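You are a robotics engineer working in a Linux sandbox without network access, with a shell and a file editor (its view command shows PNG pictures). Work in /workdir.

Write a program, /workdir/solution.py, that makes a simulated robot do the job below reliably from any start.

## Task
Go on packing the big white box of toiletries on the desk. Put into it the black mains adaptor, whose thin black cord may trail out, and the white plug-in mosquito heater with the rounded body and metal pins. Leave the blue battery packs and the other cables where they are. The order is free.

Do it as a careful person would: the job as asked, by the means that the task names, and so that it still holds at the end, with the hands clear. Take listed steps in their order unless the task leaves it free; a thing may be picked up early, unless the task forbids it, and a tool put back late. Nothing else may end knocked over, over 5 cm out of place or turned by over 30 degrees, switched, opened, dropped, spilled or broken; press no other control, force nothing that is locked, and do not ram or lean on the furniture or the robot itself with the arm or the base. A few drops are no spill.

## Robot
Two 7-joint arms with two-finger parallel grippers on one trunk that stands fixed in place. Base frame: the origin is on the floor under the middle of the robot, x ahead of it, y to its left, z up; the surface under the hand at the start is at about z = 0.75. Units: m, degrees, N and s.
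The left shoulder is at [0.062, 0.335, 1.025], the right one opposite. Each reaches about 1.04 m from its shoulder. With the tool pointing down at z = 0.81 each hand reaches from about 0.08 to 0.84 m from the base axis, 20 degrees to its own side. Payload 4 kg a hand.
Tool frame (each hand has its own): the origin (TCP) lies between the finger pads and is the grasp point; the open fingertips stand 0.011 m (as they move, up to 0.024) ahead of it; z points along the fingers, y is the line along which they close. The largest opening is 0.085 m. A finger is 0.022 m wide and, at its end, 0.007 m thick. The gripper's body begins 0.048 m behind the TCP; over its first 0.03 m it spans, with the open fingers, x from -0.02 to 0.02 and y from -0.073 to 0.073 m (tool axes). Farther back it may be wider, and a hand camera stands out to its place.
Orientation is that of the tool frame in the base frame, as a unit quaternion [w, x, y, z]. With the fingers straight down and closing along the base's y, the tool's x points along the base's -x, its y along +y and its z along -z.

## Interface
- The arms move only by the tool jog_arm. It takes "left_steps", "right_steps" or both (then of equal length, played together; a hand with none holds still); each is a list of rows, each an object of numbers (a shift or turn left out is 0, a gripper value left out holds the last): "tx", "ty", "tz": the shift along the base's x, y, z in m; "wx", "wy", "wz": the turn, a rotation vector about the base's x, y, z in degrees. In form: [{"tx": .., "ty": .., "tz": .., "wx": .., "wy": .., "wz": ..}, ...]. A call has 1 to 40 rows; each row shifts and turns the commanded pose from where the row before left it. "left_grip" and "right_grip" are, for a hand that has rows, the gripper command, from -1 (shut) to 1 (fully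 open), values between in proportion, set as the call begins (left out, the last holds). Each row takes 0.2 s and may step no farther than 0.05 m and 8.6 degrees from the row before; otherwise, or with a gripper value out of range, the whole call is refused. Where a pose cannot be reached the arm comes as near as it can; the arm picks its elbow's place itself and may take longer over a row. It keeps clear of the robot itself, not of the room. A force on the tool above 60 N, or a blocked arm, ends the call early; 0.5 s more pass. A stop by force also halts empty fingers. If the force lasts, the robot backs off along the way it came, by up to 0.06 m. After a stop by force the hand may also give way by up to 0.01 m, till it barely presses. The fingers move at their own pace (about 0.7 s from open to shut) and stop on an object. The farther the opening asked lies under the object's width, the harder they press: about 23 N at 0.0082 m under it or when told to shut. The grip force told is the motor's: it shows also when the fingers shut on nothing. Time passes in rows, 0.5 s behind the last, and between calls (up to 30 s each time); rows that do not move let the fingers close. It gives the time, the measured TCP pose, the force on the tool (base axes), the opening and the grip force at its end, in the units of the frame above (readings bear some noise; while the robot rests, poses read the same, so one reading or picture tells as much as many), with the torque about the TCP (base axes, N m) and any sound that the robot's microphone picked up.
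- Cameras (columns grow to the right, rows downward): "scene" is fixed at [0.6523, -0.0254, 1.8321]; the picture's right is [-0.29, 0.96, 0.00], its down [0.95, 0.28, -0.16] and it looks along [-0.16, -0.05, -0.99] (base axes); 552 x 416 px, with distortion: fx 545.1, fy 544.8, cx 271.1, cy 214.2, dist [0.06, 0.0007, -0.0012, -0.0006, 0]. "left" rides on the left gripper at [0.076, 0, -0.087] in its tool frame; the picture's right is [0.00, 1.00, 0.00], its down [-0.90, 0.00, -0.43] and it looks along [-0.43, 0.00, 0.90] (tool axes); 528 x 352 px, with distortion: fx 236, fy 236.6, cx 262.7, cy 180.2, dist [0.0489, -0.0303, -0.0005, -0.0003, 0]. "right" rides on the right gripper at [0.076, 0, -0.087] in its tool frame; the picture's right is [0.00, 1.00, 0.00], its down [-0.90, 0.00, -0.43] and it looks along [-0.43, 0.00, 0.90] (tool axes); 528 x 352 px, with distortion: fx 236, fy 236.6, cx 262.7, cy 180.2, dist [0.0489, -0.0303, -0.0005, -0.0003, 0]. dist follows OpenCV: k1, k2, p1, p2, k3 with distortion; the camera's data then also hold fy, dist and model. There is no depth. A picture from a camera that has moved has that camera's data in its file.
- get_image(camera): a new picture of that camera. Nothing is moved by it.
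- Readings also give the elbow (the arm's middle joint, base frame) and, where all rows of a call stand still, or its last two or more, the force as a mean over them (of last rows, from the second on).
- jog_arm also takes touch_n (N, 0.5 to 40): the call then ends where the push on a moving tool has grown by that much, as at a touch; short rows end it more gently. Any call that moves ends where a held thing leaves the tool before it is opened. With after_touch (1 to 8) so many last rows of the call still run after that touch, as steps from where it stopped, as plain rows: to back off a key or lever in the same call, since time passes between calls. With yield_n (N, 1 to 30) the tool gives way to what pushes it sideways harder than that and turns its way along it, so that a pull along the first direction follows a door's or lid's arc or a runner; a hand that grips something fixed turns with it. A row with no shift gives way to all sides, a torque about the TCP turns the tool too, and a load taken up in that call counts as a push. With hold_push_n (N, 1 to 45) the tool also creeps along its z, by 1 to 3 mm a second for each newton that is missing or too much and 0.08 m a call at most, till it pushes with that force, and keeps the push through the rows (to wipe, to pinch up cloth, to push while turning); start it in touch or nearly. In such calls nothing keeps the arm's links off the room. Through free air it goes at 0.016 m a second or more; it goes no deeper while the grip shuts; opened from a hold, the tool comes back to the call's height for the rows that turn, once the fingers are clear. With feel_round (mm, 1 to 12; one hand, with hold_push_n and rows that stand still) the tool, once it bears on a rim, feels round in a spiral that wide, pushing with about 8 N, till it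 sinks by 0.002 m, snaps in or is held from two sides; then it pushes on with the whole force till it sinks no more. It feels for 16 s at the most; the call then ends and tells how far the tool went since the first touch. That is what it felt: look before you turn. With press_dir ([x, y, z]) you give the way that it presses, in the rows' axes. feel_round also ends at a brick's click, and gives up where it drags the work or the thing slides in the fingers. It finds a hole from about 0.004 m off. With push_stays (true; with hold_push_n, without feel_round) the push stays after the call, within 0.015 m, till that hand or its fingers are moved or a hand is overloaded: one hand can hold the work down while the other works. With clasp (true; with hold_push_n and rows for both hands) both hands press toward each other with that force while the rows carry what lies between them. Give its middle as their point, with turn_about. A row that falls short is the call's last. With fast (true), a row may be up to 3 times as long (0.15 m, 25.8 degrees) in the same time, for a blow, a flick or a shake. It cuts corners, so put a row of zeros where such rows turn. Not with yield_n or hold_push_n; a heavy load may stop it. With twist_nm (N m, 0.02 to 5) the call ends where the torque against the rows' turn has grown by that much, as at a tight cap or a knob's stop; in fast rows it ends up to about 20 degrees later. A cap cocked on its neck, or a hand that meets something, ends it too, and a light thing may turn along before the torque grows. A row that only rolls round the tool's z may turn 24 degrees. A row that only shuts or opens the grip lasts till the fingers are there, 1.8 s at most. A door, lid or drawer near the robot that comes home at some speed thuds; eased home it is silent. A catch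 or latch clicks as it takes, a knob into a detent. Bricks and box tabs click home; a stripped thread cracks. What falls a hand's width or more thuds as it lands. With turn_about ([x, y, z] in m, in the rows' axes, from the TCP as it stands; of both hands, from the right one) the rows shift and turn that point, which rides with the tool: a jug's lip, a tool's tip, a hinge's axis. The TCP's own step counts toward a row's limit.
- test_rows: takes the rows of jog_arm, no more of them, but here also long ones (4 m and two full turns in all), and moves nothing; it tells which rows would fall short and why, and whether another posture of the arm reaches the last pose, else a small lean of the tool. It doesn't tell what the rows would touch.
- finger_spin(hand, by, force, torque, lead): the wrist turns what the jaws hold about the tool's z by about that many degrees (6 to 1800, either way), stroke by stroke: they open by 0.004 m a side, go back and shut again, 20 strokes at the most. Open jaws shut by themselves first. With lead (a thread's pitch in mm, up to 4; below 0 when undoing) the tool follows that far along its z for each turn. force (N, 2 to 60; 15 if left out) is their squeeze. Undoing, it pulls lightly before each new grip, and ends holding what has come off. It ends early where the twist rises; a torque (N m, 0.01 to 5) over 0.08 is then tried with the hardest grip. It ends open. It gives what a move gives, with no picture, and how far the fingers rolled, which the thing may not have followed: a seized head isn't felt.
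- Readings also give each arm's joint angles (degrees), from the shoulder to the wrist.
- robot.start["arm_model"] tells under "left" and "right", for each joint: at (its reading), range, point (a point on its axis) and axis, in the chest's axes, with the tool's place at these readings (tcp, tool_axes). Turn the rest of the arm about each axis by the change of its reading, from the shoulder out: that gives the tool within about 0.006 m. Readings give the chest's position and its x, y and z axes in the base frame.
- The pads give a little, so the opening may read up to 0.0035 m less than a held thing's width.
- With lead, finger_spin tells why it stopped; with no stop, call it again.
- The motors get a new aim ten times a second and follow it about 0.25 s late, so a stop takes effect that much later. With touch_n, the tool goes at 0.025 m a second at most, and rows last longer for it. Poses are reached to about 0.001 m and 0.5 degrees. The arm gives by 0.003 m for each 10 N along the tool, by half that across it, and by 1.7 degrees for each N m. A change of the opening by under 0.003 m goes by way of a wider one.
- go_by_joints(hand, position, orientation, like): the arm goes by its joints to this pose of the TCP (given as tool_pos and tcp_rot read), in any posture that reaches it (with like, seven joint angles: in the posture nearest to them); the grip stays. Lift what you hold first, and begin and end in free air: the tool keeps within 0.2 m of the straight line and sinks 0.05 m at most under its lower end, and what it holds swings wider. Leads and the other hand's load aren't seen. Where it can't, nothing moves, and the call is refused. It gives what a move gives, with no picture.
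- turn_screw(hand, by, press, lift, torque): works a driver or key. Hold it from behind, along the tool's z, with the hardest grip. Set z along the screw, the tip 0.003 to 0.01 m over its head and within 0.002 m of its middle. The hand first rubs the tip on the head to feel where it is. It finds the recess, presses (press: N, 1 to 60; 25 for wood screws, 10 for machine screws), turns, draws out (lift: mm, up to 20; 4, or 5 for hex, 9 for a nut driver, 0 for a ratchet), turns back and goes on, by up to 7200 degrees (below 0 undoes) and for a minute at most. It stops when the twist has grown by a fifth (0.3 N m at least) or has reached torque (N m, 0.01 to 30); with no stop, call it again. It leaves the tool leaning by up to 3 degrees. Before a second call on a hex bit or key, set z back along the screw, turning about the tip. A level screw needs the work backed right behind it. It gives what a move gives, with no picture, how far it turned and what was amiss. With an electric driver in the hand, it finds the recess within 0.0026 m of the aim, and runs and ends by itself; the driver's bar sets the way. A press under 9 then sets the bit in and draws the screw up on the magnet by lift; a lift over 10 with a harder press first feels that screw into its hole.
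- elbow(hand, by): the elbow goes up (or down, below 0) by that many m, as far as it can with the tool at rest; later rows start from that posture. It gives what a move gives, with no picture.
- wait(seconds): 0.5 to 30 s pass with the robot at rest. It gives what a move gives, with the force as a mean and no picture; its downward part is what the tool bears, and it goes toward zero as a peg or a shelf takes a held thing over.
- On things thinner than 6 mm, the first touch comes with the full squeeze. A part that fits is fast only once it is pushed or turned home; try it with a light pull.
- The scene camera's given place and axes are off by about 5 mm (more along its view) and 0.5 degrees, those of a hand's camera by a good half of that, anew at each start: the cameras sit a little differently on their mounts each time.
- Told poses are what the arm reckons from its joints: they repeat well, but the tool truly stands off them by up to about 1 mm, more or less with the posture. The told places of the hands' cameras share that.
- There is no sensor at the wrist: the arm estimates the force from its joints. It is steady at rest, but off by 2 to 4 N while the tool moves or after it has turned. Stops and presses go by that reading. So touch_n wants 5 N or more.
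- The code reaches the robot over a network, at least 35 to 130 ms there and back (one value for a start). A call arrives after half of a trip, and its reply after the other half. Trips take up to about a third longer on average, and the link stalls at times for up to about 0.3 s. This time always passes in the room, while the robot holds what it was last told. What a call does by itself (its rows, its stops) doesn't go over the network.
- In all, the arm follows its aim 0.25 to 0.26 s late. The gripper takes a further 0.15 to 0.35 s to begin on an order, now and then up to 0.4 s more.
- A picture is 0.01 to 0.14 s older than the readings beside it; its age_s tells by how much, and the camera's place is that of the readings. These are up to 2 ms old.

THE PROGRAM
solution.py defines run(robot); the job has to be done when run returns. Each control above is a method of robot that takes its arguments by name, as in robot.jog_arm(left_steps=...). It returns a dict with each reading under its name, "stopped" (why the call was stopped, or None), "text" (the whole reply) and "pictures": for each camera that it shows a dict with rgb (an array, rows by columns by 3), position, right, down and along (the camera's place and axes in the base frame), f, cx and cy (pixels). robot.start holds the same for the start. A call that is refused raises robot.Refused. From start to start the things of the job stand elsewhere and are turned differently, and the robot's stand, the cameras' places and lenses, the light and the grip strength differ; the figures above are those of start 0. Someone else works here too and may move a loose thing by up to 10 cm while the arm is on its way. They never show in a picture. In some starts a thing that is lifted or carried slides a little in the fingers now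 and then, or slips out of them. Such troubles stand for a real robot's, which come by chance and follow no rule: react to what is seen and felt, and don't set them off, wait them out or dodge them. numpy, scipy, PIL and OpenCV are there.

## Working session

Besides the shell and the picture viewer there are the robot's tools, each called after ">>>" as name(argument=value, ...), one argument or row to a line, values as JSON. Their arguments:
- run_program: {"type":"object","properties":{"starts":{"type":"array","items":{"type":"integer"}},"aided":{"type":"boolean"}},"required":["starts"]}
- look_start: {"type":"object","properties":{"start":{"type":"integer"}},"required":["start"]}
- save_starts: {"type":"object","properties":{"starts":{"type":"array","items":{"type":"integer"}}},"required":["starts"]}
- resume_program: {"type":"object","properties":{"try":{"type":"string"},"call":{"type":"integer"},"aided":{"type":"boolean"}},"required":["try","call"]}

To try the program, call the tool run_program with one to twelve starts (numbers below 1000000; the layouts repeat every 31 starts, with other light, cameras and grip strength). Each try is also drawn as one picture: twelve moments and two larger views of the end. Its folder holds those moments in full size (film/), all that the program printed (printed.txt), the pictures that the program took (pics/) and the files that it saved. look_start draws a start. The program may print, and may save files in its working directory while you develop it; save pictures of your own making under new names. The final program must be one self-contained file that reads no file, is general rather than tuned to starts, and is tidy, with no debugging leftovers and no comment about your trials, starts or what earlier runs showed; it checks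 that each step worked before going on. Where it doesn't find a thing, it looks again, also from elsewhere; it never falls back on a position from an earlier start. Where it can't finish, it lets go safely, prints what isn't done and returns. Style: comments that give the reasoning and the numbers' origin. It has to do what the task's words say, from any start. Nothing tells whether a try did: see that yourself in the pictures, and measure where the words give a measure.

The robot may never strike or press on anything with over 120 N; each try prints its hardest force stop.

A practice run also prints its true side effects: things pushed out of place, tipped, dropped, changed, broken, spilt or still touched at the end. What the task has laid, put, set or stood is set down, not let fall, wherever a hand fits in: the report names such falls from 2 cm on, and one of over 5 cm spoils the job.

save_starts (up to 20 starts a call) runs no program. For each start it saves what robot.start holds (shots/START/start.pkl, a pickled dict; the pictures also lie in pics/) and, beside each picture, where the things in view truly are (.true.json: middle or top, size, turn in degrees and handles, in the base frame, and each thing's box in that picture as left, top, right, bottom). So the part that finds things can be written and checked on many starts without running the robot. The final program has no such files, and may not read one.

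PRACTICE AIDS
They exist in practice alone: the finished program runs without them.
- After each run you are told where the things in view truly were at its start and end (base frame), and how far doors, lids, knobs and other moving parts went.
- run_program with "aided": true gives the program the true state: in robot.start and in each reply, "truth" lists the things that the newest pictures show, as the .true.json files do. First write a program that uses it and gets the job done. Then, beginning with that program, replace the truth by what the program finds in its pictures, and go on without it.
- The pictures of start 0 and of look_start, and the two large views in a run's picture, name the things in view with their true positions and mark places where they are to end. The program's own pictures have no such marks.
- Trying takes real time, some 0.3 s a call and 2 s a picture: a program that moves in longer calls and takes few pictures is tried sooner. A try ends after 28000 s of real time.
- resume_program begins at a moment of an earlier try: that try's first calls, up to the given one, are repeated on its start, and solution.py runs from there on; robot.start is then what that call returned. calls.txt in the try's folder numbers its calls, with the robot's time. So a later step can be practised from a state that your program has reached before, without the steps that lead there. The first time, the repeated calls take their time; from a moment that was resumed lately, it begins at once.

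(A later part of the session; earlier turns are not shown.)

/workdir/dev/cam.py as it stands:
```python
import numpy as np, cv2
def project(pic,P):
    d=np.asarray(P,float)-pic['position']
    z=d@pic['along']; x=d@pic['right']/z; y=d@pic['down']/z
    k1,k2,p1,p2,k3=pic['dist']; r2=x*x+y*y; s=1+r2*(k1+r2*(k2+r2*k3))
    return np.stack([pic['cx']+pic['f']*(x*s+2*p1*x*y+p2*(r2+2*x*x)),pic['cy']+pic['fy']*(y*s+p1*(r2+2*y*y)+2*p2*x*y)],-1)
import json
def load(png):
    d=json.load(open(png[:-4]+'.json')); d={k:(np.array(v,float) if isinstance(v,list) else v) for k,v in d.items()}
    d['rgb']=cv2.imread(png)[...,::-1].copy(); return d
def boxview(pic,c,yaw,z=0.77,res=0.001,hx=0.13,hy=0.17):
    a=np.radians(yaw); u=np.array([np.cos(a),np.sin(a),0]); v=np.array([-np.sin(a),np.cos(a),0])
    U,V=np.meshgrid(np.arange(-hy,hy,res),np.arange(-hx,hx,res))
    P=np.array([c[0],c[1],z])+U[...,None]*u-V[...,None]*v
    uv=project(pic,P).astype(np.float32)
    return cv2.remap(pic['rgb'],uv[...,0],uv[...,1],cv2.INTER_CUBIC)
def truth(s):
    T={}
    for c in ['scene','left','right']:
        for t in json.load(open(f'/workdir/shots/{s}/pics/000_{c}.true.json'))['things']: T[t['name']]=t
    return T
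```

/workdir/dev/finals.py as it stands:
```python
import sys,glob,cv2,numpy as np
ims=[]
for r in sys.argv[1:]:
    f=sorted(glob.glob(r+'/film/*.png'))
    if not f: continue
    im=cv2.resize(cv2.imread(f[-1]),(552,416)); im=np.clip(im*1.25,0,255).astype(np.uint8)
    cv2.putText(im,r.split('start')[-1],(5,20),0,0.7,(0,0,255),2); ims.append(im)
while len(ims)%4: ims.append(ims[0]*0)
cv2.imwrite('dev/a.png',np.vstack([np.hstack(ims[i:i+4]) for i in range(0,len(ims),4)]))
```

```bash
cd /workdir && cat src/3_*.py src/4_*.py
```

```text
# ---------------------------------------------------------------- what lies in the box

CELL = 0.003
CELLS = grid(BOX_HALF - WALL, CELL)        # the box's floor, in the box's frame

# Maps over CELLS.
#   height    above the box's floor
#   restless  0 to 1: the soft pouch, and whatever moved between the pictures
#   loose     0 to 1: bottles, caps and the comb, which roll or slide; the cartons are white
Contents = namedtuple("Contents", "height restless loose")


def smoothest(cost, slope=0.15, jump=0.8):
    """The best layer for each cell of a cost volume, preferring that of its neighbours
    (semi-global matching). This carries heights from the edges over plain white card."""
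    total = np.zeros_like(cost)
    for axis, way in product((0, 1), (1, -1)):
        path = None
        for line, result in zip(np.moveaxis(cost, axis, 0)[::way], np.moveaxis(total, axis, 0)[::way]):
            if path is None:
                path = line
            else:
                least = path.min(-1, keepdims=True)
                come = np.minimum(path, least + jump)
                come[:, 1:] = np.minimum(come[:, 1:], path[:, :-1] + slope)
                come[:, :-1] = np.minimum(come[:, :-1], path[:, 1:] + slope)
                path = line + come - least
            result += path
    return total.argmin(-1)


def mean_of_seen(views, box, points, images):
    """Each view's image at points in the box, which views see them, and their mean."""
    seen, values = map(np.array, zip(*(view.read(points, image) for view, image in zip(views, images))))
    seen &= np.array([box_distance(box, view.passing(points, RIM_Z)) < -0.005 for view in views])
    return values, seen, (values * seen).sum(0) / np.maximum(seen.sum(0), 1)


def map_contents(views, box):
    """There is no depth, so each cell takes the height at which the views agree about it."""
    xy = out_of(box, grid(np.abs(CELLS[0, 0]), CELL / 2))
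    levels = np.arange(-0.002, 0.075, 0.002, dtype=np.float32)
    # Only fine detail is compared: the hand's shadow wanders from picture to picture.
    details = [np.tanh((blur(view.light, 0.7) - blur(view.light, 3)) / 0.06) for view in views]
    costs = []
    for level in levels:
        values, seen, mean = mean_of_seen(views, box, at_height(xy, FLOOR_Z + level), details)
        spread = (np.abs(values - mean) * seen).sum(0) / np.maximum(seen.sum(0) - 1, 1)
        # What fewer than two views see costs 0.3, about as much as plain card with its grain.
        costs.append((blur(spread, 1.3) + 0.03) / (blur(seen.sum(0) >= 2, 1.3) + 0.1))
    costs = np.dstack(costs)
    chosen = smoothest(costs + 1.2 * levels)    # where nothing tells, the lower height is the likelier
    height = cv2.medianBlur(np.maximum(levels[chosen], 0), 5)
    height = cv2.morphologyEx(height, cv2.MORPH_OPEN, disc(0.007, CELL / 2))    # narrower peaks are mismatches
    misfit = blur(np.take_along_axis(costs, chosen[..., None], -1)[..., 0], 4)

    points = at_height(xy, FLOOR_Z + height)
    lilac, yellow, light = (mean_of_seen(views, box, points, [getattr(view, name) for view in views])[2]
                            for name in ("lilac", "yellow", "light"))
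    lilac, yellow, light = (m - np.median(m) for m in (lilac, yellow, light))
    loose = np.maximum(ramp(light, -0.45, -0.75), ramp(yellow, 0.15, 0.30))
    loose = cv2.morphologyEx(loose, cv2.MORPH_OPEN, np.ones((7, 7)))    # not the dark gaps between cartons
    pouch = ramp(blur(np.clip(lilac, -0.02, 0.05) * (1 - loose), 4), 0.012, 0.024)
    restless = np.maximum(pouch, ramp(misfit, 0.38, 0.50))
    return Contents(*(m[::2, ::2].astype(np.float32) for m in (height, restless, loose)))


def measure_box(views, guess):
    """The box as one hand's camera sees it. The rim's known size tells by how much that camera
    sits off its told height; the views are put right by that."""
    error = np.median([fit_box(view, guess, 0.012)[1] for view in views])
    for view in views:
        view.eye[2] += error
    xy, yaw, score = zip(*(fit_box(view, guess, 0.009)[0] for view in views))
    return Box(np.median(xy, axis=0), np.median(yaw), min(score))


def dark_body_at(view, box, place):
    """Whether the picture shows, about that place, a black patch too wide for a comb or a bottle."""
    xy = out_of(box, place.xy + grid((0.05, 0.05), 0.002))
    seen, light = view.read(at_height(xy, FLOOR_Z + place.height + 0.025), view.light)
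    card = np.percentile(view.read(at_height(out_of(box, CELLS), FLOOR_Z + 0.02), view.light)[1], 75)
    dark = (seen & (light < card - 0.6)).astype(np.uint8)
    return cv2.erode(dark, disc(0.016, 0.002), borderValue=0).any()


def heap_grew(before, after, kind, where=True):
    """Whether the box holds a new patch as wide and high as a good part of the thing."""
    rise = cv2.morphologyEx(after.height - before.height, cv2.MORPH_OPEN, disc(0.007, CELL))
    new = (rise > 0.012) & (after.restless < 0.5) & where
    x0, x1, half = kind.lies[0].body[0]
    return new.sum() * CELL ** 2 > 0.35 * (x1 - x0) * 2 * half


def stirred(before, after, box):
    """Whether anything in the box has moved between two pictures from the same place. The grain
    changes the light by under 0.12; a carton's edge that shifts by 0.002 changes some 4 cm2."""
    points = at_height(out_of(box, CELLS), FLOOR_Z + 0.02)
    seen, change = after.read(points, blur(after.light - before.light, 1.3))
    return (seen & (np.abs(change - np.median(change)) > 0.12)).sum() * CELL ** 2 > 0.0003


# ---------------------------------------------------------------- choosing a grip and a place

Pose = namedtuple("Pose", "position yaw pitch")

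# How a hand holds a thing. The pitch stays from the desk to the box, so the thing stays level.
#   turn     the hand's yaw less the thing's
#   offset   the TCP in the thing's frame, from the middle of its underside
#   aside    how far the open hand is moved along the closing line, away from the box
Grip = namedtuple("Grip", "hand turn pitch offset aside opening cost")
Place = namedtuple("Place", "xy yaw height cost")    # in the box's frame
Plan = namedtuple("Plan", "cost grip place")

RELEASE = 0.012     # the fingers open by just this much in the box
CLEARANCE = 0.007   # from the walls: the cameras sit up to 0.004 off, the arm 0.001 to 0.002


def width_of(lie):
    return 2 * lie.body[0][2]


def own_yaw(hand, yaw):
    """The yaw as that arm gets to it. From the start, the last joint lets each hand turn by
    300 degrees toward its own side and hardly at all toward the other."""
    return wrap(yaw - 150 * SIDE[hand]) + 150 * SIDE[hand]


def strain(hand, position, yaw, pitch):
    """0 for a pose well within reach, 1 and more for one beyond it."""
    wrist = position - WRIST * tool_axes(yaw, pitch)[:, 2]
    distance = np.linalg.norm(wrist - SHOULDER * [1, SIDE[hand], 1], axis=-1)
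    twist = abs(own_yaw(hand, yaw) - 150 * SIDE[hand])
    return np.maximum(np.maximum(distance - REACH[1], REACH[0] - distance) / 0.04 + 1, max(twist / 30 - 4, 0))


def raised(pose, z):
    return pose._replace(position=at_height(pose.position[:2], z))


def hand_points(opening, yaw, pitch):
    return block_points(hand_blocks(opening) + CAMERA_BLOCKS, 0.008) @ tool_axes(yaw, pitch).T


def wall_clearance(box, pose, opening):
    """How far the hand, outside the box, stays from its walls."""
    points = pose.position + hand_points(opening, pose.yaw, pose.pitch)
    return np.maximum(box_distance(box, points[:, :2]), points[:, 2] - RIM_Z - 0.003).min()


def grasp_pose(thing, grip):
    xy = out_of(thing, grip.offset[:2] + [0, grip.aside])
    return Pose(at_height(xy, DESK_Z + grip.offset[2]), thing.yaw + grip.turn, grip.pitch)


def release_pose(box, place, grip):
    yaw = box.yaw + place.yaw
    xy = out_of(box, place.xy) + turn2(yaw) @ grip.offset[:2]
    return Pose(at_height(xy, FLOOR_Z + place.height + grip.offset[2]), yaw + grip.turn, grip.pitch)


def fit_grip(thing, box, hand, turn, pitch):
    """That way of gripping the thing where it lies, or None if it is out of reach or the box
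    is in the way."""
    width, axes = width_of(thing.lie), tool_axes(turn, pitch)
    tip = tip_ahead(width)
    # The fingers' lowest corner stays 0.005 above the desk, or takes the top 0.025 of a tall thing.
    z = max(0.005, thing.lie.height - 0.025) - tip * axes[2, 2] + 0.011 * abs(axes[2, 0])
    offset = np.array([thing.lie.grip_x - (tip - 0.011) * axes[0, 2], 0, z])
    # Each finger gets 0.012 of play. Near the box the play on its side is given up to 0.006,
    # first by a narrower opening and then by moving the hand aside.
    for cost, (play, aside) in enumerate(((0.012, 0), (0.008, 0), (0.012, 0.006), (0.012, -0.006),
                                          (0.017, 0.011), (0.017, -0.011))):
        grip = Grip(hand, turn, pitch, offset, aside, min(width + 2 * play, FULL_OPENING), 0)
        pose = grasp_pose(thing, grip)
        effort = max(strain(hand, *pose), strain(hand, *raised(pose, CARRY_Z)))
        if effort < 1 and wall_clearance(box, pose, grip.opening) > CLEARANCE:
            return grip._replace(cost=0.1 * cost + 0.5 * effort + abs(pitch - CAMERA_TILT) / 40)
    return None


def highest(image, footprint):
    return cv2.dilate(image, footprint.astype(np.uint8), borderType=cv2.BORDER_REPLICATE)


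def rest_map(contents, thing, yaw):
    """For the thing over each cell: the height at which it lands, and what speaks against it.
    A cost of 1 stands for about 0.005 of settling after it is let go."""
    lie, local = thing.lie, grid((0.066, 0.066), CELL) @ turn2(yaw)
    body, whole = part_distance(lie.body[:1], local), part_distance(lie.body + lie.extras, local)
    # Necks and pins are some 0.006 higher than the underside.
    height = np.maximum(highest(contents.height, body < -0.002), highest(contents.height, whole < 0.003) - 0.006)
    # It stays put if something bears it beyond its middle in every direction. The map draws
    # things up to two cells too wide, which is taken off here.
    solid = cv2.erode(contents.height, disc(2 * CELL, CELL))
    borne = np.min([highest(solid, (body < -0.002) & (local @ turn2(way)[:, 0] > 0.005))
                    for way in range(0, 360, 45)], axis=0)
    cost = (height - borne) / 0.005 + height / 0.05 + 8 * ramp(height, 0.035, 0.05)    # no high piles
    cost += 4 * correlate(contents.loose, whole < 0.004)
    for reach, weight in ((0.0, 4.0), (0.012, 2.0), (0.03, 1.0)):    # restless things come nearer
        cost += weight * highest(contents.restless, body < reach)
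    near_restless = blur(contents.restless, 0.035 / CELL)
    cost += 3 * near_restless
    if thing.kind is ADAPTOR:    # the cord's loop comes down some 0.09 behind it
        index = ((CELLS - CELLS[0, 0] + 0.09 * turn2(yaw)[:, 0]) / CELL).astype(np.float32)
        cost += 4 * cv2.remap(near_restless, index[..., 1], index[..., 0], cv2.INTER_NEAREST)
    return height, (cost + highest(cost, np.ones((3, 3)))) / 2    # the aim is good to about a cell


def best_place(contents, box, thing, grip, rests, shun=()):
    """Where that grip sets the thing down best, or None. rests: rest_map's results by yaw."""
    lie, best = thing.lie, None
    outline = np.array([(x, y * half, 0) for x0, x1, half in lie.body + lie.extras for x in (x0, x1) for y in (-1, 1)])
    for yaw, (height, cost) in rests.items():
        spin = Rotation.from_euler("z", yaw, degrees=True).as_matrix()
        tcp = spin @ grip.offset
        hand = tcp + hand_points(width_of(lie) + RELEASE, yaw + grip.turn, grip.pitch)
        # All that goes under the rim needs room within the walls, even if it lands 0.015 lower.
        points = np.vstack([outline @ spin.T, hand[np.argsort(hand[:, 2])]])
        last = np.searchsorted(points[:, 2], RIM_Z - FLOOR_Z + 0.015 - height) - 1
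        farthest = np.maximum(CELLS + np.maximum.accumulate(points[:, :2])[last],
                              -CELLS - np.minimum.accumulate(points[:, :2])[last])
        room = (BOX_HALF - WALL - farthest).min(-1)
        effort = strain(grip.hand, at_height(out_of(box, CELLS + tcp[:2]), CARRY_Z),
                        box.yaw + yaw + grip.turn, grip.pitch)
        allowed = (room > CLEARANCE) & (effort < 1)
        for place in shun:
            allowed &= np.linalg.norm(CELLS - place.xy, axis=-1) > 0.03
        allowed[1::2] = allowed[:, 1::2] = False
        if not allowed.any():
            continue

        # The fingers are not to land before the thing does, nor to open against anything.
        low = hand[hand[:, 2] < hand[:, 2].min() + 0.045]
        index = np.argwhere(allowed)[:, None] + np.round(low[:, :2] / CELL).astype(int)
        under = tuple(np.moveaxis(np.clip(index, 0, np.subtract(height.shape, 1)), -1, 0))
        overlap = (contents.height[under] - low[:, 2]).max(1) - height[allowed]
        total = (cost + 0.5 * effort + ramp(room, 0.02, CLEARANCE))[allowed]
        total += np.maximum(overlap + 0.002, 0) / 0.004 + 2 * (contents.restless[under] * (low[:, 2] < 0.025)).max(1)
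        # A small turn keeps the cord from winding round the hand.
        swing = own_yaw(grip.hand, box.yaw + yaw + grip.turn) - own_yaw(grip.hand, thing.yaw + grip.turn)
        total += abs(swing) / (120 if thing.kind is ADAPTOR else 400)
        i = np.argmin(total)
        if best is None or total[i] < best.cost:
            best = Place(CELLS[allowed][i], yaw, float(height[allowed][i]), float(total[i]))
    return best


def rest_maps(contents, thing):
    return {yaw: rest_map(contents, thing, yaw) for yaw in range(0, 360, 15)}


def possible_grips(thing, box):
    grips = (fit_grip(thing, box, *way) for way in product(SIDE, (0, 180), (10, 25, 40)))
    return [grip for grip in grips if grip is not None]


def ranked_plans(contents, box, thing):
    """The ways to pack the thing, the best first."""
    rests = rest_maps(contents, thing)
    pairs = [(grip, best_place(contents, box, thing, grip, rests)) for grip in possible_grips(thing, box)]
    return sorted((Plan(grip.cost + place.cost, grip, place) for grip, place in pairs if place), key=lambda p: p.cost)


def with_thing(contents, thing, place, margin):
    """The contents as they will be with the thing set down, and a margin round it."""
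    covered = part_distance(thing.lie.body + thing.lie.extras, into(place, CELLS)) < margin
    return contents._replace(height=np.where(covered, np.float32(place.height + thing.lie.height), contents.height))


def plans_leaving_room(contents, box, thing, later):
    """The box has few good places. If another thing is to follow, whichever of the two gains
    more by it has the first choice."""
    plans = ranked_plans(contents, box, thing)
    theirs = ranked_plans(contents, box, later) if plans and later else []
    if not theirs:
        return plans
    left_over = ranked_plans(with_thing(contents, thing, plans[0].place, 0.006), box, later)
    if left_over and left_over[0].cost < theirs[0].cost + 0.5:
        return plans
    modest = ranked_plans(with_thing(contents, later, theirs[0].place, 0.012), box, thing)
    if modest and (not left_over or modest[0].cost + theirs[0].cost < plans[0].cost + left_over[0].cost):
        return modest + plans
    return plans
```

```bash
cd /workdir && cat src/5_*.py src/6_*.py
```

```text
# ---------------------------------------------------------------- moving

class Setback(Exception):
    """A step did not work out; the next try begins with a new look."""


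# The force estimate is off by up to 4 N while the tool moves, and by up to 6 N when it turns
# from rising to sinking. So a way down begins with the firmer touch and ends with the light one.
FIRM_TOUCH, LIGHT_TOUCH = 9.0, 5.0
STILL = {"tz": 0.0}
PARKED_JOINTS = [-30, 19, 5, 84, -38, 78, 94]    # the parking pose by the arm model, alike for both arms


def other(hand):
    return "left" if hand == "right" else "right"


def park_pose(hand):
    """Out of the other arm's way and the scene camera's, the camera toward the desk's middle,
    and so far ahead that the upper arm does not stand upright."""
    return Pose(np.array([0.54, 0.44 * SIDE[hand], 1.10]), 130 * SIDE[hand], 35)


def viewing_pose(hand, target, eye_z, yaws):
    """The camera over a point of the desk, at the first of the yaws that is in reach. Where
    the arm is too short for that, it looks in from the robot's side."""
    poses = []
    for yaw, pitch in product(np.multiply(yaws, SIDE[hand]), (CAMERA_TILT, 35, 45)):
        back = turn2(yaw)[:, 0] * (eye_z - RIM_Z) * np.tan(np.radians(pitch - CAMERA_TILT))
        poses.append(Pose(at_height(target + back, eye_z) - tool_axes(yaw, pitch) @ CAMERA, yaw, pitch))
    return min(poses, key=lambda pose: max(strain(hand, *pose), 0.9))


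def grip_command(opening):
    return float(np.clip(2 * opening / FULL_OPENING - 1, -1, 1))


class Arms:
    """The robot's controls in terms of poses, and its latest readings."""

    def __init__(self, robot):
        self.robot, self.readings = robot, robot.start

    def look(self, camera):
        return View(camera, self.robot.get_image(camera=camera)["pictures"][camera], self.readings)

    def wait(self, seconds):
        self.readings = self.robot.wait(seconds=seconds)

    def width(self, hand):
        return self.readings[hand + "_width"]

    def pose(self, hand):
        position, axes = tool_pose(self.readings, hand)
        yaw, pitch = np.degrees(np.arctan2([-axes[0, 1], axes[2, 0]], [axes[1, 1], -axes[2, 2]]))
        return Pose(position, own_yaw(hand, yaw), pitch)

    def off(self, hand, pose):
        return np.linalg.norm(self.pose(hand).position - pose.position)

    def rows(self, hand, legs, angle=8.0):
        """Rows along straight lines from the hand's pose. A leg is a pose and the rows' length."""
        rows, (position, axes) = [], tool_pose(self.readings, hand)
        start = np.hstack(self.pose(hand))
        for pose, step in legs:
            end = np.array([*pose.position, own_yaw(hand, pose.yaw), pose.pitch])
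            count = max(np.linalg.norm((end - start)[:3]) / step, np.linalg.norm((end - start)[3:]) / angle)
            for point in np.linspace(start, end, int(count) + 2)[1:]:
                turned = tool_axes(*point[3:])
                turn = Rotation.from_matrix(turned @ axes.T).as_rotvec(degrees=True)
                row = np.hstack([point[:3] - position, turn]).tolist()
                rows.append(dict(zip(("tx", "ty", "tz", "wx", "wy", "wz"), row)))
                position, axes = point[:3], turned
            start = end
        return rows

    def jog(self, rows, **options):
        """Play rows, given by hand, 40 to a call. Gives why they were stopped, or None."""
        count = max(map(len, rows.values()))
        for first in range(0, count, 40):
            steps = {hand + "_steps": (own + [STILL] * count)[first:min(first + 40, count)] for hand, own in rows.items()}
            self.readings = self.robot.jog_arm(**steps, **options)
            if self.readings["stopped"]:
                break
        return self.readings["stopped"]

    def glide(self, rows, **options):
        """Play rows through free air, where nothing is meant to stop them."""
        if self.jog(rows, **options):
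            raise Setback(f"an arm was stopped: {self.readings['stopped']}")

    def can_follow(self, hand, poses):
        reply = self.robot.test_rows(**{hand + "_steps": self.rows(hand, [(pose, 0.3) for pose in poses], 45.0)})
        return not reply.get(hand + " hand would fall short")

    def rise(self, hand):
        """Straight up to above the rim, slowly over the first 0.02."""
        pose = self.pose(hand)
        if pose.position[2] < CARRY_Z - 0.01:
            legs = [(raised(pose, min(pose.position[2] + 0.02, CARRY_Z)), 0.008), (raised(pose, CARRY_Z), 0.03)]
            self.glide({hand: self.rows(hand, legs)})

    def unwind(self, hand):
        """An upper arm that has passed the upright is in its mirrored posture (second joint below
        zero), where the first joint soon comes to its end. At the parking pose there is room to
        swing it back; if that is refused, the arm works on as it is."""
        if self.readings[hand + "_joint angles"][1] >= 0:
            return
        self.glide({hand: self.rows(hand, [(park_pose(hand), 0.045)])})
        if self.off(hand, park_pose(hand)) < 0.05:
            here = {"position": self.readings[hand + "_tool_pos"], "orientation": self.readings[hand + "_tcp_rot"]}
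            with suppress(self.robot.Refused):
                self.readings = self.robot.go_by_joints(hand=hand, like=PARKED_JOINTS, **here)

    def approach(self, hand, pose, opening=None, within=0.006):
        """Through the free air above the rim, while the other arm makes way. True if the hand gets
        there. The last row stands still, so that the arm is at rest for a picture."""
        for side in SIDE:
            self.rise(side)
        options = {} if opening is None else {hand + "_grip": grip_command(opening)}
        for attempt in range(3):
            if attempt == 2:
                self.unwind(hand)
            rows = {hand: self.rows(hand, [(pose, 0.045)]) + [STILL]}
            if self.off(other(hand), park_pose(other(hand))) > 0.05:
                rows[other(hand)] = self.rows(other(hand), [(park_pose(other(hand)), 0.045)])
            self.glide(rows, **options)
            if self.off(hand, pose) < within:
                return True
        return False

    def travel(self, hand, pose, opening=None, within=0.006):
        if not self.approach(hand, pose, opening, within):
            raise Setback(f"the {hand} arm does not get to its pose")

    def park(self):
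        for hand in SIDE:
            if self.off(hand, park_pose(hand)) > 0.05:
                self.travel(hand, park_pose(hand), within=0.05)
            self.unwind(hand)

    def sink(self, hand, pose, z, force, step=0.005):
        """Over to above the pose, then down to z or until something is touched. True if it is."""
        for _ in range(4):    # a joint at its end cuts such a call short; the arm then finds another posture
            legs = [(raised(pose, self.pose(hand).position[2]), 0.005), (raised(pose, z), step)]
            if self.jog({hand: self.rows(hand, legs)}, touch_n=force):
                return True
            if self.off(hand, raised(pose, z)) < 0.005:
                return False
        raise Setback(f"the {hand} arm does not get down to its pose")

    def set_opening(self, hand, opening):
        self.jog({hand: [STILL]}, **{hand + "_grip": grip_command(opening)})


# ---------------------------------------------------------------- the job

SURE = 0.55      # from close above the things match by 0.75 to 0.9, anything else by under 0.5
BOX_SEEN = 0.45  # the rim scores 0.6 to 1 where it is, under 0.3 elsewhere
FRESH = 20.0     # seconds for which a map of the contents holds; the soft pouch in the box shifts
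TRIES = 6
VANTAGES = [(0.55, 0.15), (0.55, -0.15), (0.78, 0.33), (0.78, -0.33), (0.36, 0.15), (0.36, -0.15), (0.88, 0.0)]


def nearer_hand(xy):
    return "left" if xy[1] > 0 else "right"


def apart(a, b):
    """How far two poses of the box differ, as a share of what the task allows."""
    return max(np.linalg.norm(a.xy - b.xy) / 0.05, abs(a.yaw - b.yaw) / 30)


class Packer:
    def __init__(self, robot):
        self.arms = Arms(robot)
        self.overview = [View(camera, robot.start["pictures"][camera], robot.start) for camera in ("scene", *SIDE)]
        self.box = None
        self.home = None    # the pose that the box belongs in
        self.contents, self.mapped_at = None, -np.inf
        self.tried = []     # the grips that were chosen for the thing in hand
        self.without = {}   # by a thing's name: the contents when it was last seen on the desk
        self.held = None    # while a thing is in the fingers: the hand, and the pose where it took it

    # ---- finding

    def look_from_above(self, hand, xy, eye_z=1.07, yaws=(135, 180, 90)):
        """The camera's view is wide, so a look from short of the pose serves too."""
        self.arms.approach(hand, viewing_pose(hand, np.asarray(xy), eye_z, yaws), FULL_OPENING, within=0.05)
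        return self.arms.look(hand)

    def adopt_box(self, box, error=0.0):
        """Take over a good sighting of the box, unless it differs by less than that camera's error."""
        if box.score < BOX_SEEN:
            return False
        if self.box is None:
            self.box = self.home = box
        # Its two ends are alike, and the map of the contents has to keep its own.
        box = box._replace(yaw=self.box.yaw + wrap(box.yaw - self.box.yaw, 180))
        if apart(box, self.box) > 0.9:    # so far at one go, it is somebody else's doing, and stays
            self.home = box
        if np.linalg.norm(box.xy - self.box.xy) > error or abs(box.yaw - self.box.yaw) > 3:
            self.box = box
        return True

    def check_box(self, view):
        """The box may have been moved: it has to be seen where it is thought to be, or anew."""
        if not self.adopt_box(fit_box(view, self.box, 0.015)[0]):
            scene = self.arms.look("scene")
            if not (self.adopt_box(fit_box(scene, self.box, 0.018)[0], 0.018)
                    or self.adopt_box(search_box(scene)) or self.adopt_box(search_box(view))):
                raise Setback("the box is out of sight")

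    def searching_views(self):
        """Pictures of the desk, ever more thorough: the latest overview, a new one with the arms
        out of the way (for three guesses), and then the hands' views from all over the desk."""
        yield self.overview
        self.arms.park()
        self.overview = [self.arms.look(camera) for camera in ("scene", *SIDE)]
        self.adopt_box(search_box(self.overview[0]), 0.018)
        yield from [self.overview] * 3
        for vantage in VANTAGES:
            yield [self.look_from_above(nearer_hand(vantage), vantage, 1.15, (180, 135))]

    def find_on_desk(self, kind):
        """Look from close above at each likely place. None if the thing is nowhere on the desk."""
        shun = []
        for views in self.searching_views():
            if self.box is None and not self.adopt_box(search_box(views[0])):
                continue
            guess = guess_thing(views, kind, self.box, shun)
            if guess.score > 0.25:
                view = self.look_from_above(nearer_hand(guess.xy), guess.xy)
                self.check_box(view)
                thing = find_thing(view, kind, self.box, guess.xy)
                if thing.score > SURE:
                    return thing
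                shun.append(guess.xy)
        if self.box is None:
            raise Setback("the box is not to be found")
        return None

    def see_again(self, view, thing):
        """The thing in a new picture: where it was, or where someone has moved it since."""
        seen = fit_thing(view, thing, self.box)
        if seen.score > SURE and np.linalg.norm(seen.xy - thing.xy) < 0.01 and abs(seen.yaw - thing.yaw) < 10:
            return seen
        seen = find_thing(view, thing.kind, self.box, thing.xy)
        # From very near, the lamp's sheen or a finger can blur the outline. A weak match at the
        # old place shows that it is still there, and the earlier look tells best how it lies.
        return thing if 0.3 < seen.score <= SURE and np.linalg.norm(seen.xy - thing.xy) < 0.012 else seen

    def inspect_box(self, hand):
        """Map the contents from four points, far enough apart for heights to some 0.002."""
        views = []
        for x, y in ((-0.02, 0.06), (0.03, 0.0), (-0.02, -0.06), (-0.02, 0.0)):
            views.append(self.look_from_above(hand, self.box.xy + [x, y * SIDE[hand]], 1.08, (180,)))
            if len(views) == 1:
                self.check_box(views[0])
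        if not self.adopt_box(measure_box(views, self.box)):
            raise Setback("the box was not in the same place in all pictures")
        self.contents, self.mapped_at = map_contents(views, self.box), self.arms.readings["time_s"]

    # ---- picking up

    def choose(self, thing):
        """The best plan that the arm can follow, or None."""
        if not possible_grips(thing, self.box):
            return None
        if self.arms.readings["time_s"] - self.mapped_at > FRESH:
            self.inspect_box(nearer_hand(self.box.xy + 0.5 * thing.xy))
        self.without[thing.kind.name] = self.contents
        later = None
        if thing.kind is HEATER:    # only to leave it room; as it will go in, the cord toward the robot
            later = guess_thing(self.overview, ADAPTOR, self.box, [])._replace(lie=ADAPTOR.lies[0], yaw=180.0)
        plans = plans_leaving_room(self.contents, self.box, thing, later)
        self.arms.park()    # the test of a plan minds the other arm, and the posture that it starts from
        # A grip (hand, turn and pitch) that has failed twice gives way to the others.
        for plan in sorted(plans, key=lambda p: self.tried.count(p.grip[:3]) // 2):
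            hand, take = plan.grip.hand, grasp_pose(thing, plan.grip)
            above, give = raised(take, CARRY_Z), release_pose(self.box, plan.place, plan.grip)
            if self.arms.can_follow(hand, [above, take, above, raised(give, CARRY_Z), give]):
                self.tried.append(plan.grip[:3])
                return plan
        return None

    def slide_clear(self, thing):
        """Too near the wall for the open hand: press on it with shut fingers and draw it away."""
        nudges = np.eye(2) * 0.001
        away = box_distance(self.box, thing.xy + nudges) - box_distance(self.box, thing.xy - nudges)
        away /= np.linalg.norm(away)
        yaw = np.degrees(np.arctan2(away[1], away[0]))    # the hand leans away from the wall
        fingertip = tool_axes(yaw, CAMERA_TILT) @ [-0.011, 0, tip_ahead(0)]
        pose = Pose(at_height(thing.xy, DESK_Z + thing.lie.height) - fingertip, yaw, CAMERA_TILT)
        hand = min(SIDE, key=lambda h: (max(strain(h, *pose), 0.5), h != nearer_hand(thing.xy)))
        if strain(hand, *pose) > 1 or wall_clearance(self.box, pose, 0.0) < 0.004:
            raise Setback(f"no hand gets at the {thing.kind.name}")
        self.arms.travel(hand, raised(pose, CARRY_Z), FULL_OPENING)
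        seen = self.see_again(self.arms.look(hand), thing)
        if np.linalg.norm(seen.xy - thing.xy) > 0.01:
            return seen
        self.arms.set_opening(hand, 0.0)
        self.land(hand, pose, pose.position[2] - 0.012)
        start = self.arms.pose(hand)
        if abs(start.position[2] - pose.position[2]) > 0.009:
            raise Setback(f"the fingers did not land on the {thing.kind.name}")
        # The pads' rubber holds better on the thing than the thing does on the desk.
        goal = start._replace(position=start.position + at_height(0.04 * away, 0.0))
        self.arms.jog({hand: self.arms.rows(hand, [(goal, 0.005)])}, hold_push_n=LIGHT_TOUCH, press_dir=[0.0, 0.0, -1.0])
        self.arms.rise(hand)
        self.arms.set_opening(hand, FULL_OPENING)
        return find_thing(self.arms.look(hand), thing.kind, self.box, thing.xy)

    def go_down_to(self, thing, grip):
        """Bring the open fingers round the thing, looking from above and again from just over it.
        Gives the thing as last seen, and whether the hand went all the way."""
        hand, above = grip.hand, raised(grasp_pose(thing, grip), CARRY_Z)
        if self.arms.off(hand, above) > 0.004 or abs(self.arms.width(hand) - grip.opening) > 0.003:
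            self.arms.travel(hand, above, grip.opening)
        for gap in (0.045, 0.0):
            view = self.arms.look(hand)
            if gap:
                self.check_box(view)
            seen = self.see_again(view, thing)
            pose = grasp_pose(seen, grip)
            if (seen.score < SURE or seen.lie is not thing.lie or np.linalg.norm(seen.xy - thing.xy) > 0.012
                    or abs(wrap(seen.yaw - thing.yaw)) > 12 or wall_clearance(self.box, pose, grip.opening) < 0.003):
                return seen, False
            thing = seen
            if self.arms.sink(hand, pose, pose.position[2] + gap, FIRM_TOUCH):
                raise Setback(f"the hand met something on its way down to the {thing.kind.name}")
        return thing, True

    def pick_up(self, thing):
        for _ in range(TRIES):
            if thing.score < SURE:
                break
            plan = self.choose(thing)
            if plan is None:
                thing = self.slide_clear(thing)
                continue
            hand = plan.grip.hand
            thing, arrived = self.go_down_to(thing, plan.grip)
            if arrived:
                self.held = hand, self.arms.pose(hand)
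                self.arms.set_opening(hand, 0.0)
                # The pads give by up to 0.0035; a pad on the pins reads much wider.
                if abs(self.arms.width(hand) - width_of(thing.lie)) > 0.006:
                    raise Setback(f"the fingers did not close on the {thing.kind.name}'s body")
                self.arms.rise(hand)
                self.check_hold()
                return thing, plan
        raise Setback(f"the {thing.kind.name} is not where it was seen")

    # ---- setting down

    def check_hold(self):
        if self.held and self.arms.width(self.held[0]) < 0.012:    # narrower than any part but cord and pins
            raise Setback("it slipped out of the fingers")

    def land(self, hand, pose, lowest):
        """Down to just above a pose and then on, gently, until something bears the hand."""
        self.arms.sink(hand, pose, pose.position[2] + 0.012, FIRM_TOUCH)
        self.check_hold()
        self.arms.sink(hand, pose, lowest, LIGHT_TOUCH, step=0.002)
        self.check_hold()

    def let_go(self, hand):
        opening = min(self.arms.width(hand) + RELEASE, FULL_OPENING)
        self.arms.set_opening(hand, opening)
        if self.arms.width(hand) < opening - 0.004:    # they open late at times
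            self.arms.set_opening(hand, opening)
        self.held = None
        self.arms.rise(hand)

    def put_in(self, thing, grip, place):
        """Set the held thing down at that place, or else at the next best. Gives the place."""
        hand, shun = grip.hand, []
        for _ in range(4):
            planned = release_pose(self.box, place, grip)
            if self.arms.can_follow(hand, [raised(planned, CARRY_Z), planned]):
                self.arms.travel(hand, raised(planned, CARRY_Z))
                self.check_hold()
                self.check_box(self.arms.look(hand))
                pose = release_pose(self.box, place, grip)
                if np.linalg.norm(pose.position - planned.position) > 0.02:    # the box has moved
                    continue
                self.land(hand, pose, FLOOR_Z + grip.offset[2] - 0.003)
                # Much too high, it is the hand that has met something, and the thing would fall.
                if self.arms.pose(hand).position[2] < pose.position[2] + 0.018:
                    self.let_go(hand)
                    return place
                self.arms.rise(hand)
            shun.append(place)
            place = best_place(self.contents, self.box, thing, grip, rest_maps(self.contents, thing), shun)
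            if place is None:
                break
        raise Setback(f"the {thing.kind.name} finds no place in the box")

    def free_hands(self):
        """After a setback: what is still held goes back to where it was taken from."""
        if not self.held:
            return
        hand, pose = self.held
        self.arms.wait(1.0)    # fingers that have lost their thing take 0.7 s to shut
        if self.arms.width(hand) > 0.002 and self.arms.off(hand, pose) > 0.01:
            self.arms.travel(hand, raised(pose, CARRY_Z))
            self.arms.sink(hand, pose, pose.position[2] + 0.012, FIRM_TOUCH)
            self.arms.sink(hand, pose, pose.position[2] - 0.003, LIGHT_TOUCH, step=0.002)
        self.let_go(hand)

    # ---- the whole of it

    def has_arrived(self, kind, hand, where=True):
        """Whether the box holds the thing, by a new map of it against the one from before."""
        self.inspect_box(hand)
        return kind.name in self.without and heap_grew(self.without[kind.name], self.contents, kind, where)

    def try_packing(self, kind):
        """True if the thing is then seen in the box."""
        self.free_hands()
        thing = self.find_on_desk(kind)
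        if thing is None:    # it may have slipped out over the box
            return self.has_arrived(kind, nearer_hand(self.box.xy))
        thing, plan = self.pick_up(thing)
        place = self.put_in(thing, plan.grip, plan.place)
        if kind is ADAPTOR:    # looked for after the hand has left, in case the cord hung on a finger
            self.arms.park()
            view = self.arms.look("scene")
            self.check_box(view)
            if dark_body_at(view, self.box, place):
                return True
        return self.has_arrived(kind, plan.grip.hand, np.linalg.norm(CELLS - place.xy, axis=-1) < 0.06)

    def comes_to_rest(self, looks):
        """Watch the box, with that many looks at most. The soft pouch can go on shifting its
        neighbours for a minute or two, and the job holds only once all lies still."""
        self.arms.park()
        view = self.arms.look("scene")
        for _ in range(looks):
            self.arms.wait(2.0)
            before, view = view, self.arms.look("scene")
            self.check_box(view)
            if not stirred(before, view, self.box):
                return True
        return False

    def draw_box_to(self, goal):
        """Take the box by the middle of a wall and slide it. The wall that faces the way is the
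        best, since the pads bear little torque; leaning along the wall, the hand reaches farther."""
        ways = []
        for hand, facing, turn, pitch in product(SIDE, (0, 90, 180, 270), (-90, 90), (0, 25)):
            normal = turn2(facing)[:, 0]
            take, give = (Pose(at_height(out_of(box, normal * BOX_HALF), RIM_Z - 0.005), box.yaw + facing + turn, pitch)
                          for box in (self.box, goal))
            effort = max(strain(hand, *raised(pose, CARRY_Z)) for pose in (take, give))
            swing = abs(own_yaw(hand, give.yaw) - own_yaw(hand, take.yaw))
            if effort < 1 and swing < 90:
                ways.append((0.02 * effort - abs(into(self.box, goal.xy) @ normal), hand, take, give))
        if not ways:
            raise Setback("no hand gets at the box's rim")
        _, hand, take, give = min(ways, key=lambda way: way[0])
        self.arms.travel(hand, raised(take, CARRY_Z), 0.045)
        if not self.arms.sink(hand, take, take.position[2], FIRM_TOUCH):
            self.arms.set_opening(hand, 0.0)
            self.arms.jog({hand: self.arms.rows(hand, [(give, 0.005)], angle=2.0)}, touch_n=25.0)
            self.let_go(hand)

    def leave_in_order(self):
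        """Wait until all lies still, with the box where it belongs: the pouch can walk it over
        the desk little by little."""
        home, still = self.home, self.comes_to_rest(45)
        for looks in (12, 4, 2):    # ever less time for it to wander off again
            if apart(home, self.box) > 0.8:
                self.draw_box_to(home)
                still = self.comes_to_rest(looks)
        if apart(home, self.box) > 1:
            raise Setback("the box does not stay in its place")
        if not still:
            raise Setback("things in the box are still shifting")


def run(robot):
    packer, undone = Packer(robot), []
    # The heater first: the adaptor's cord sweeps over the desk and then lies across the rim.
    for kind in (HEATER, ADAPTOR):
        packer.tried.clear()
        for _ in range(TRIES):
            try:
                if packer.try_packing(kind):
                    print(f"The {kind.name} lies in the box.")
                    break
                print(f"The {kind.name} is not seen in the box.")
            except (Setback, robot.Refused) as setback:
                print(f"Setback with the {kind.name}: {setback}.")
        else:
            undone.append(f"the {kind.name} is not known to be in the box")
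    try:
        packer.free_hands()
        packer.arms.park()
        if packer.box is not None:
            packer.leave_in_order()
    except (Setback, robot.Refused) as setback:
        undone.append(str(setback))
    for what in undone:
        print(f"Not done: {what}.")
```

```bash
cd /workdir && cat dev/seqs.py && python3 dev/finals.py runs/030_* && echo ok
```

```text
# collect the final scene sequences: box poses, change masks, light crops
import sys,glob,json,pickle,os; sys.path.insert(0,'/workdir/dev')
exec(''.join(open(f).read() for f in sorted(glob.glob('/workdir/src/[1-4]_*.py'))))
st=pickle.load(open('shots/0/start.pkl','rb'))
L=pickle.load(open('runs/027_start5014/log.pkl','rb')); parked=L[-1]['state']
ends={'030_start925186':((.804,.019),(.772,.081),(.737,.014,92)),'030_start260753':((.813,.119),(.78,-.061),(.796,.063,95)),
'030_start634844':((.731,.002),(.749,-.058),(.748,0,96)),'030_start289445':((.794,-.186),(.773,-.174),(.789,-.123,-79)),
'029_start603805':((.773,-.033),(.691,-.098),(.724,-.06,-97)),'029_start334924':((.713,-.192),(.737,-.109),(.693,-.117,87))}
out={}
def crop(v,box):
    return v.read(at_height(out_of(box,grid((0.16,0.125),0.001)),FLOOR_Z+0.03),v.light)[1]
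def pack(views,boxes,places):
    ch=[]
    for a,b,box in zip(views,views[1:],boxes[1:]):
        seen,c=b.read(at_height(out_of(box,CELLS),FLOOR_Z+0.02),blur(b.light-a.light,1.3)); ch.append(seen&(np.abs(c-np.median(c))>0.12))
    return dict(change=ch,crops=[crop(v,b) for v,b in zip(views,boxes)],places=places,boxes=[(b.xy,b.yaw) for b in boxes])
for r,(a,h,b) in ends.items():
    calls=[l.split() for l in open(f'runs/{r}/calls.txt')]; first=max(int(c[0]) for c in calls if c[3] in('jog_arm','go_by_joints'))
    views=[]
    for f in sorted(glob.glob(f'runs/{r}/pics/*scene.json')):
        if int(f.split('/')[-1][:3])<=first+2: continue
        p=json.load(open(f)); p['rgb']=cv2.imread(f[:-4]+'png')[...,::-1].copy(); views.append(View('scene',p,parked))
    box=Box(np.array(b[:2]),b[2],1); places=[into(box,a),into(box,h)]; boxes=[]
    for v in views[::-1]:
        box=fit_box(v,box,0.018)[0]; boxes.insert(0,box)
    out[r]=dict(pack(views,boxes,places),known='end')
for d in sorted(glob.glob('runs/0[12]*')):
    if not os.path.exists(d+'/log.pkl'): continue
    try: L=pickle.load(open(d+'/log.pkl','rb')); E=pickle.load(open(d+'/events.pkl','rb'))
    except Exception: continue
    idx=[i for i,l in enumerate(L) if l['tag'].startswith('comes_to_rest') and l['cam']=='scene']
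    idx=[i for k,i in enumerate(idx) if i-idx[0]==k]
    P=[e[2] for e in E if e[0]=='put_in']
    if len(idx)<5 or len(P)<2: continue
    b=[e[2] for e in E if e[0]=='box' and e[1]<=idx[0]+1][-1]; box=Box(b['xy'],b['yaw'],1)
    views=[View('scene',L[i]['pic'],L[i]['state']) for i in idx]; boxes=[]
    for v in views:
        box=fit_box(v,box,0.018)[0]; boxes.append(box)
    out[d[5:]]=dict(pack(views,boxes,[P[-1]['xy'],P[-2]['xy']]),known='start',yaws=[P[-1]['yaw'],P[-2]['yaw']])
pickle.dump(out,open('dev/seqs.pkl','wb')); print({k:len(v['crops']) for k,v in out.items()})
ok
```

View /workdir/dev/a.png

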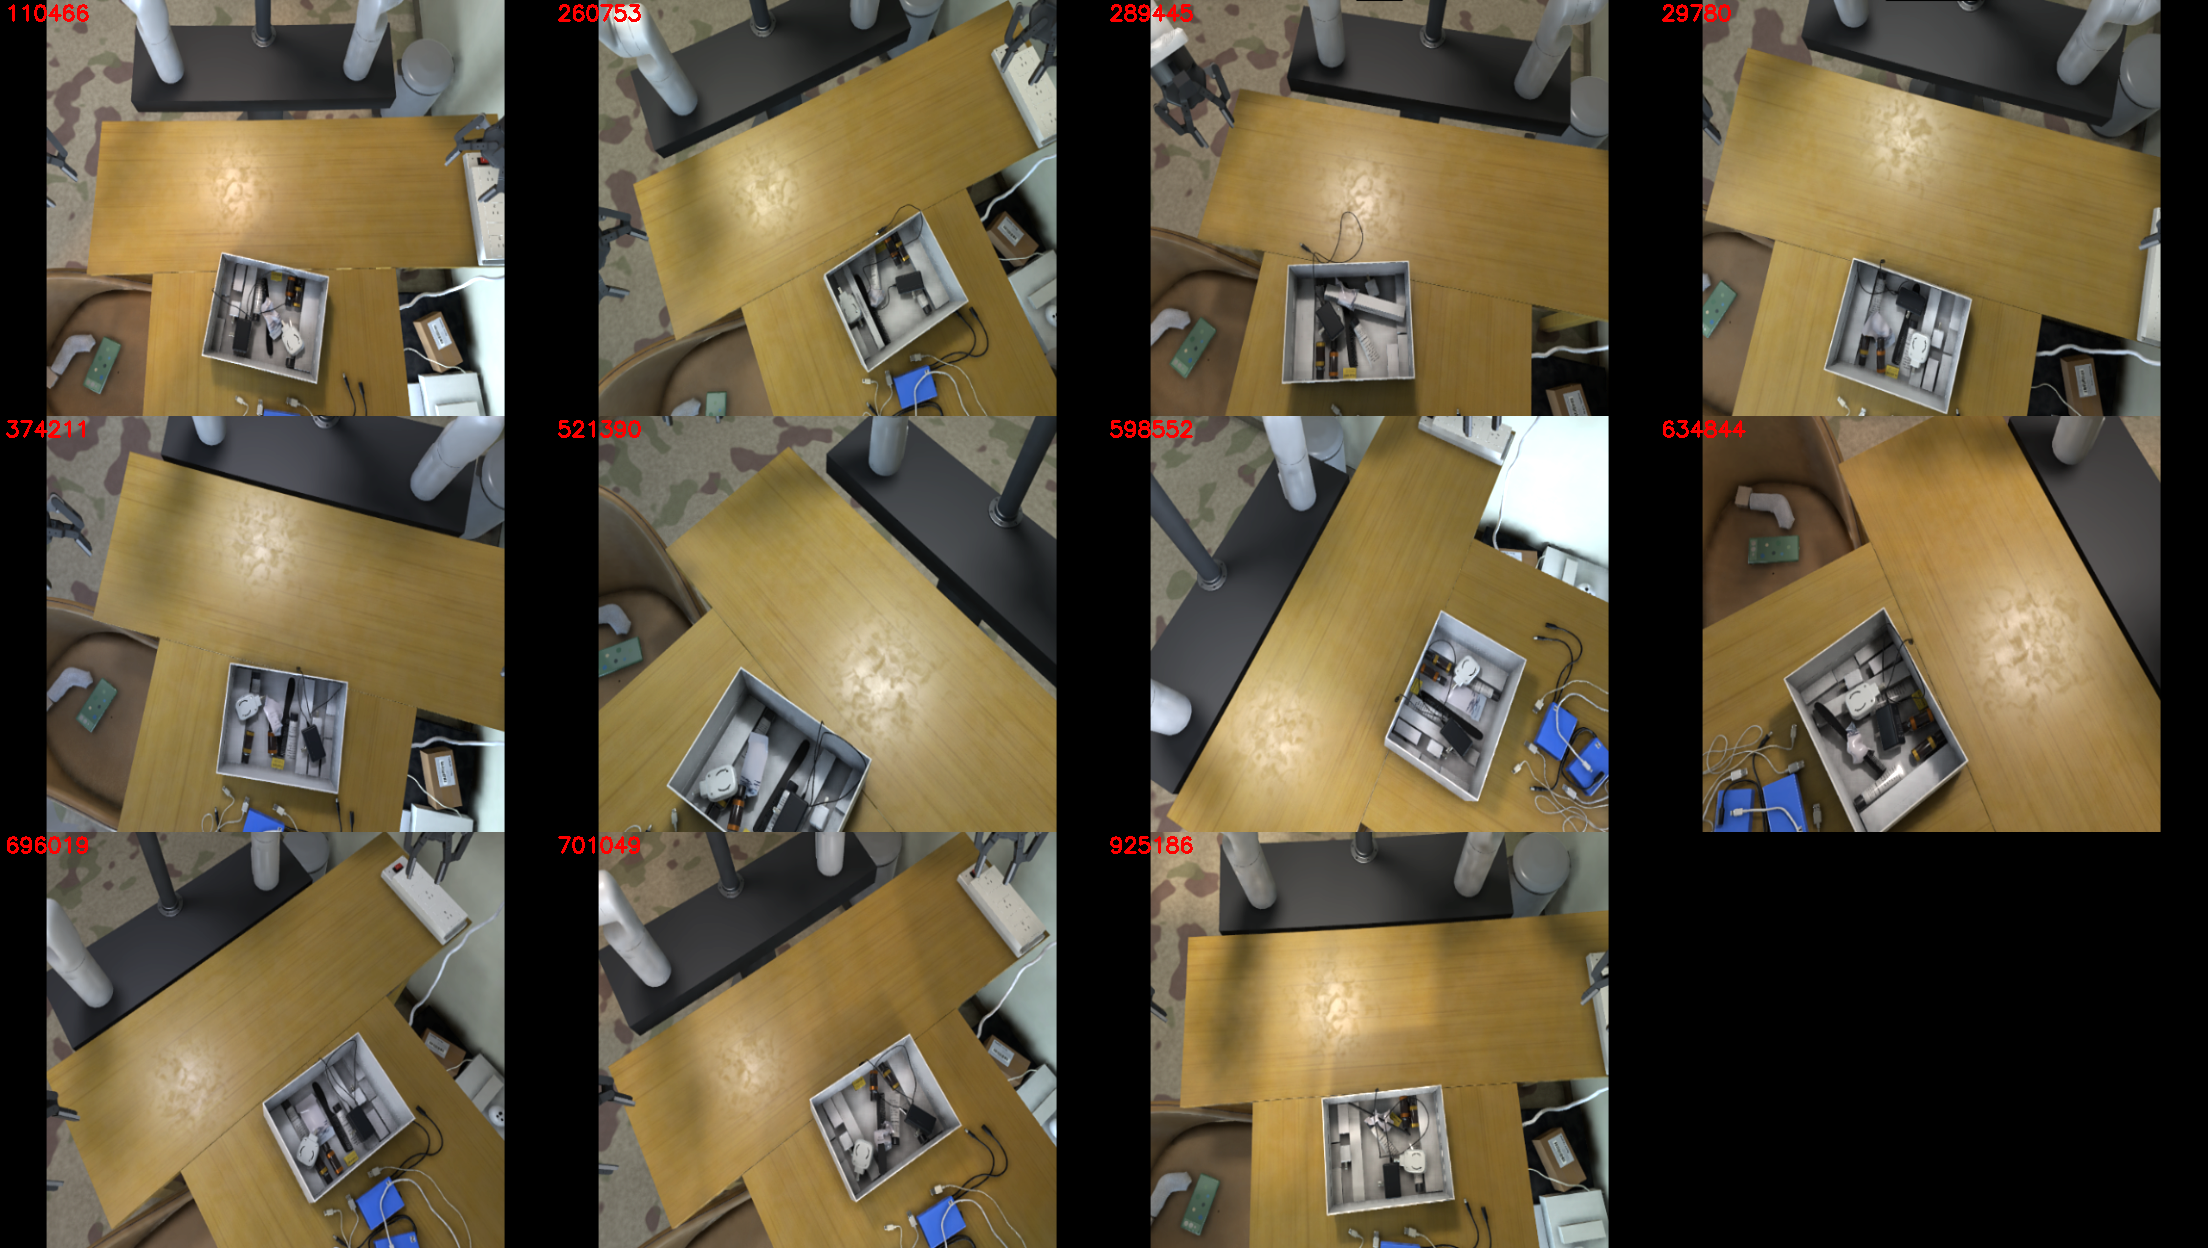

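```bash
cd /workdir && cat dev/picseq.py && ls runs/030_start289445 runs/030_start289445/film && cat runs/030_start289445/printed.txt && tail -30 runs/030_start289445/calls.txt | cut -c1-120
```

```text
# top-down crops of the box from the pictures saved with a run: RUN x y yaw every
import sys,glob,json; sys.path.insert(0,'/workdir/dev')
import numpy as np,cv2
from cam import boxview
r=sys.argv[1]; xy=np.array([float(sys.argv[2]),float(sys.argv[3])]); yaw=float(sys.argv[4]); dt=float(sys.argv[5])
T={int(l.split()[0]):float(l.split()[1]) for l in open(r+'/calls.txt')}; T[0]=0
ims=[];last=-99
for f in sorted(glob.glob(r+'/pics/*.json')):
    p=json.load(open(f)); p={k:(np.array(v) if isinstance(v,list) else v) for k,v in p.items()}
    p['rgb']=cv2.imread(f[:-4]+'png')[...,::-1].copy(); n=int(f.split('/')[-1][:3]); t=T.get(n-1,0)
    if 'scene' not in f and np.linalg.norm(p['position'][:2]-xy)>0.16: continue
    if t-last<dt: continue
    last=t
    im=boxview(p,xy,yaw,0.77,0.001,0.12,0.16)[...,::-1]
    im=np.clip(im*(170/np.percentile(im,80)),0,255).astype(np.uint8).copy()
    cv2.putText(im,'#%d %.0fs'%(n,t),(3,14),0,0.5,(0,0,255),2); ims.append(im)
while len(ims)%6: ims.append(ims[0]*0)
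cv2.imwrite('dev/a.png',np.vstack([np.hstack(ims[i:i+6]) for i in range(0,len(ims),6)]))
runs/030_start289445:
calls.txt
film
film.png
pics
printed.txt
solution.py

runs/030_start289445/film:
00_0s.png
01_10s.png
02_28s.png
03_56s.png
04_72s.png
05_93s.png
06_98s.png
07_106s.png
08_115s.png
09_125s.png
10_133s.png
11_139s.png
The mosquito heater lies in the box.
The mains adaptor lies in the box.
61 101.0 s wait
62 101.1 s get_image
63 103.7 s wait
64 103.8 s get_image
65 106.4 s wait
66 106.4 s get_image
67 109.2 s wait
68 109.2 s get_image
69 111.8 s wait
70 111.9 s get_image
71 114.5 s wait
72 114.6 s get_image
73 117.2 s wait
74 117.2 s get_image
75 119.8 s wait
76 119.9 s get_image
77 122.5 s wait
78 122.6 s get_image
79 125.2 s wait
80 125.2 s get_image
81 127.9 s wait
82 127.9 s get_image
83 130.5 s wait
84 130.6 s get_image
85 133.2 s wait
86 133.2 s get_image
87 135.9 s wait
88 135.9 s get_image
89 138.5 s wait
90 138.6 s get_image
```

```bash
cd /workdir && python3 dev/picseq.py runs/030_start289445 0.789 -0.123 -79 6 && echo ok
```

```text
ok
```

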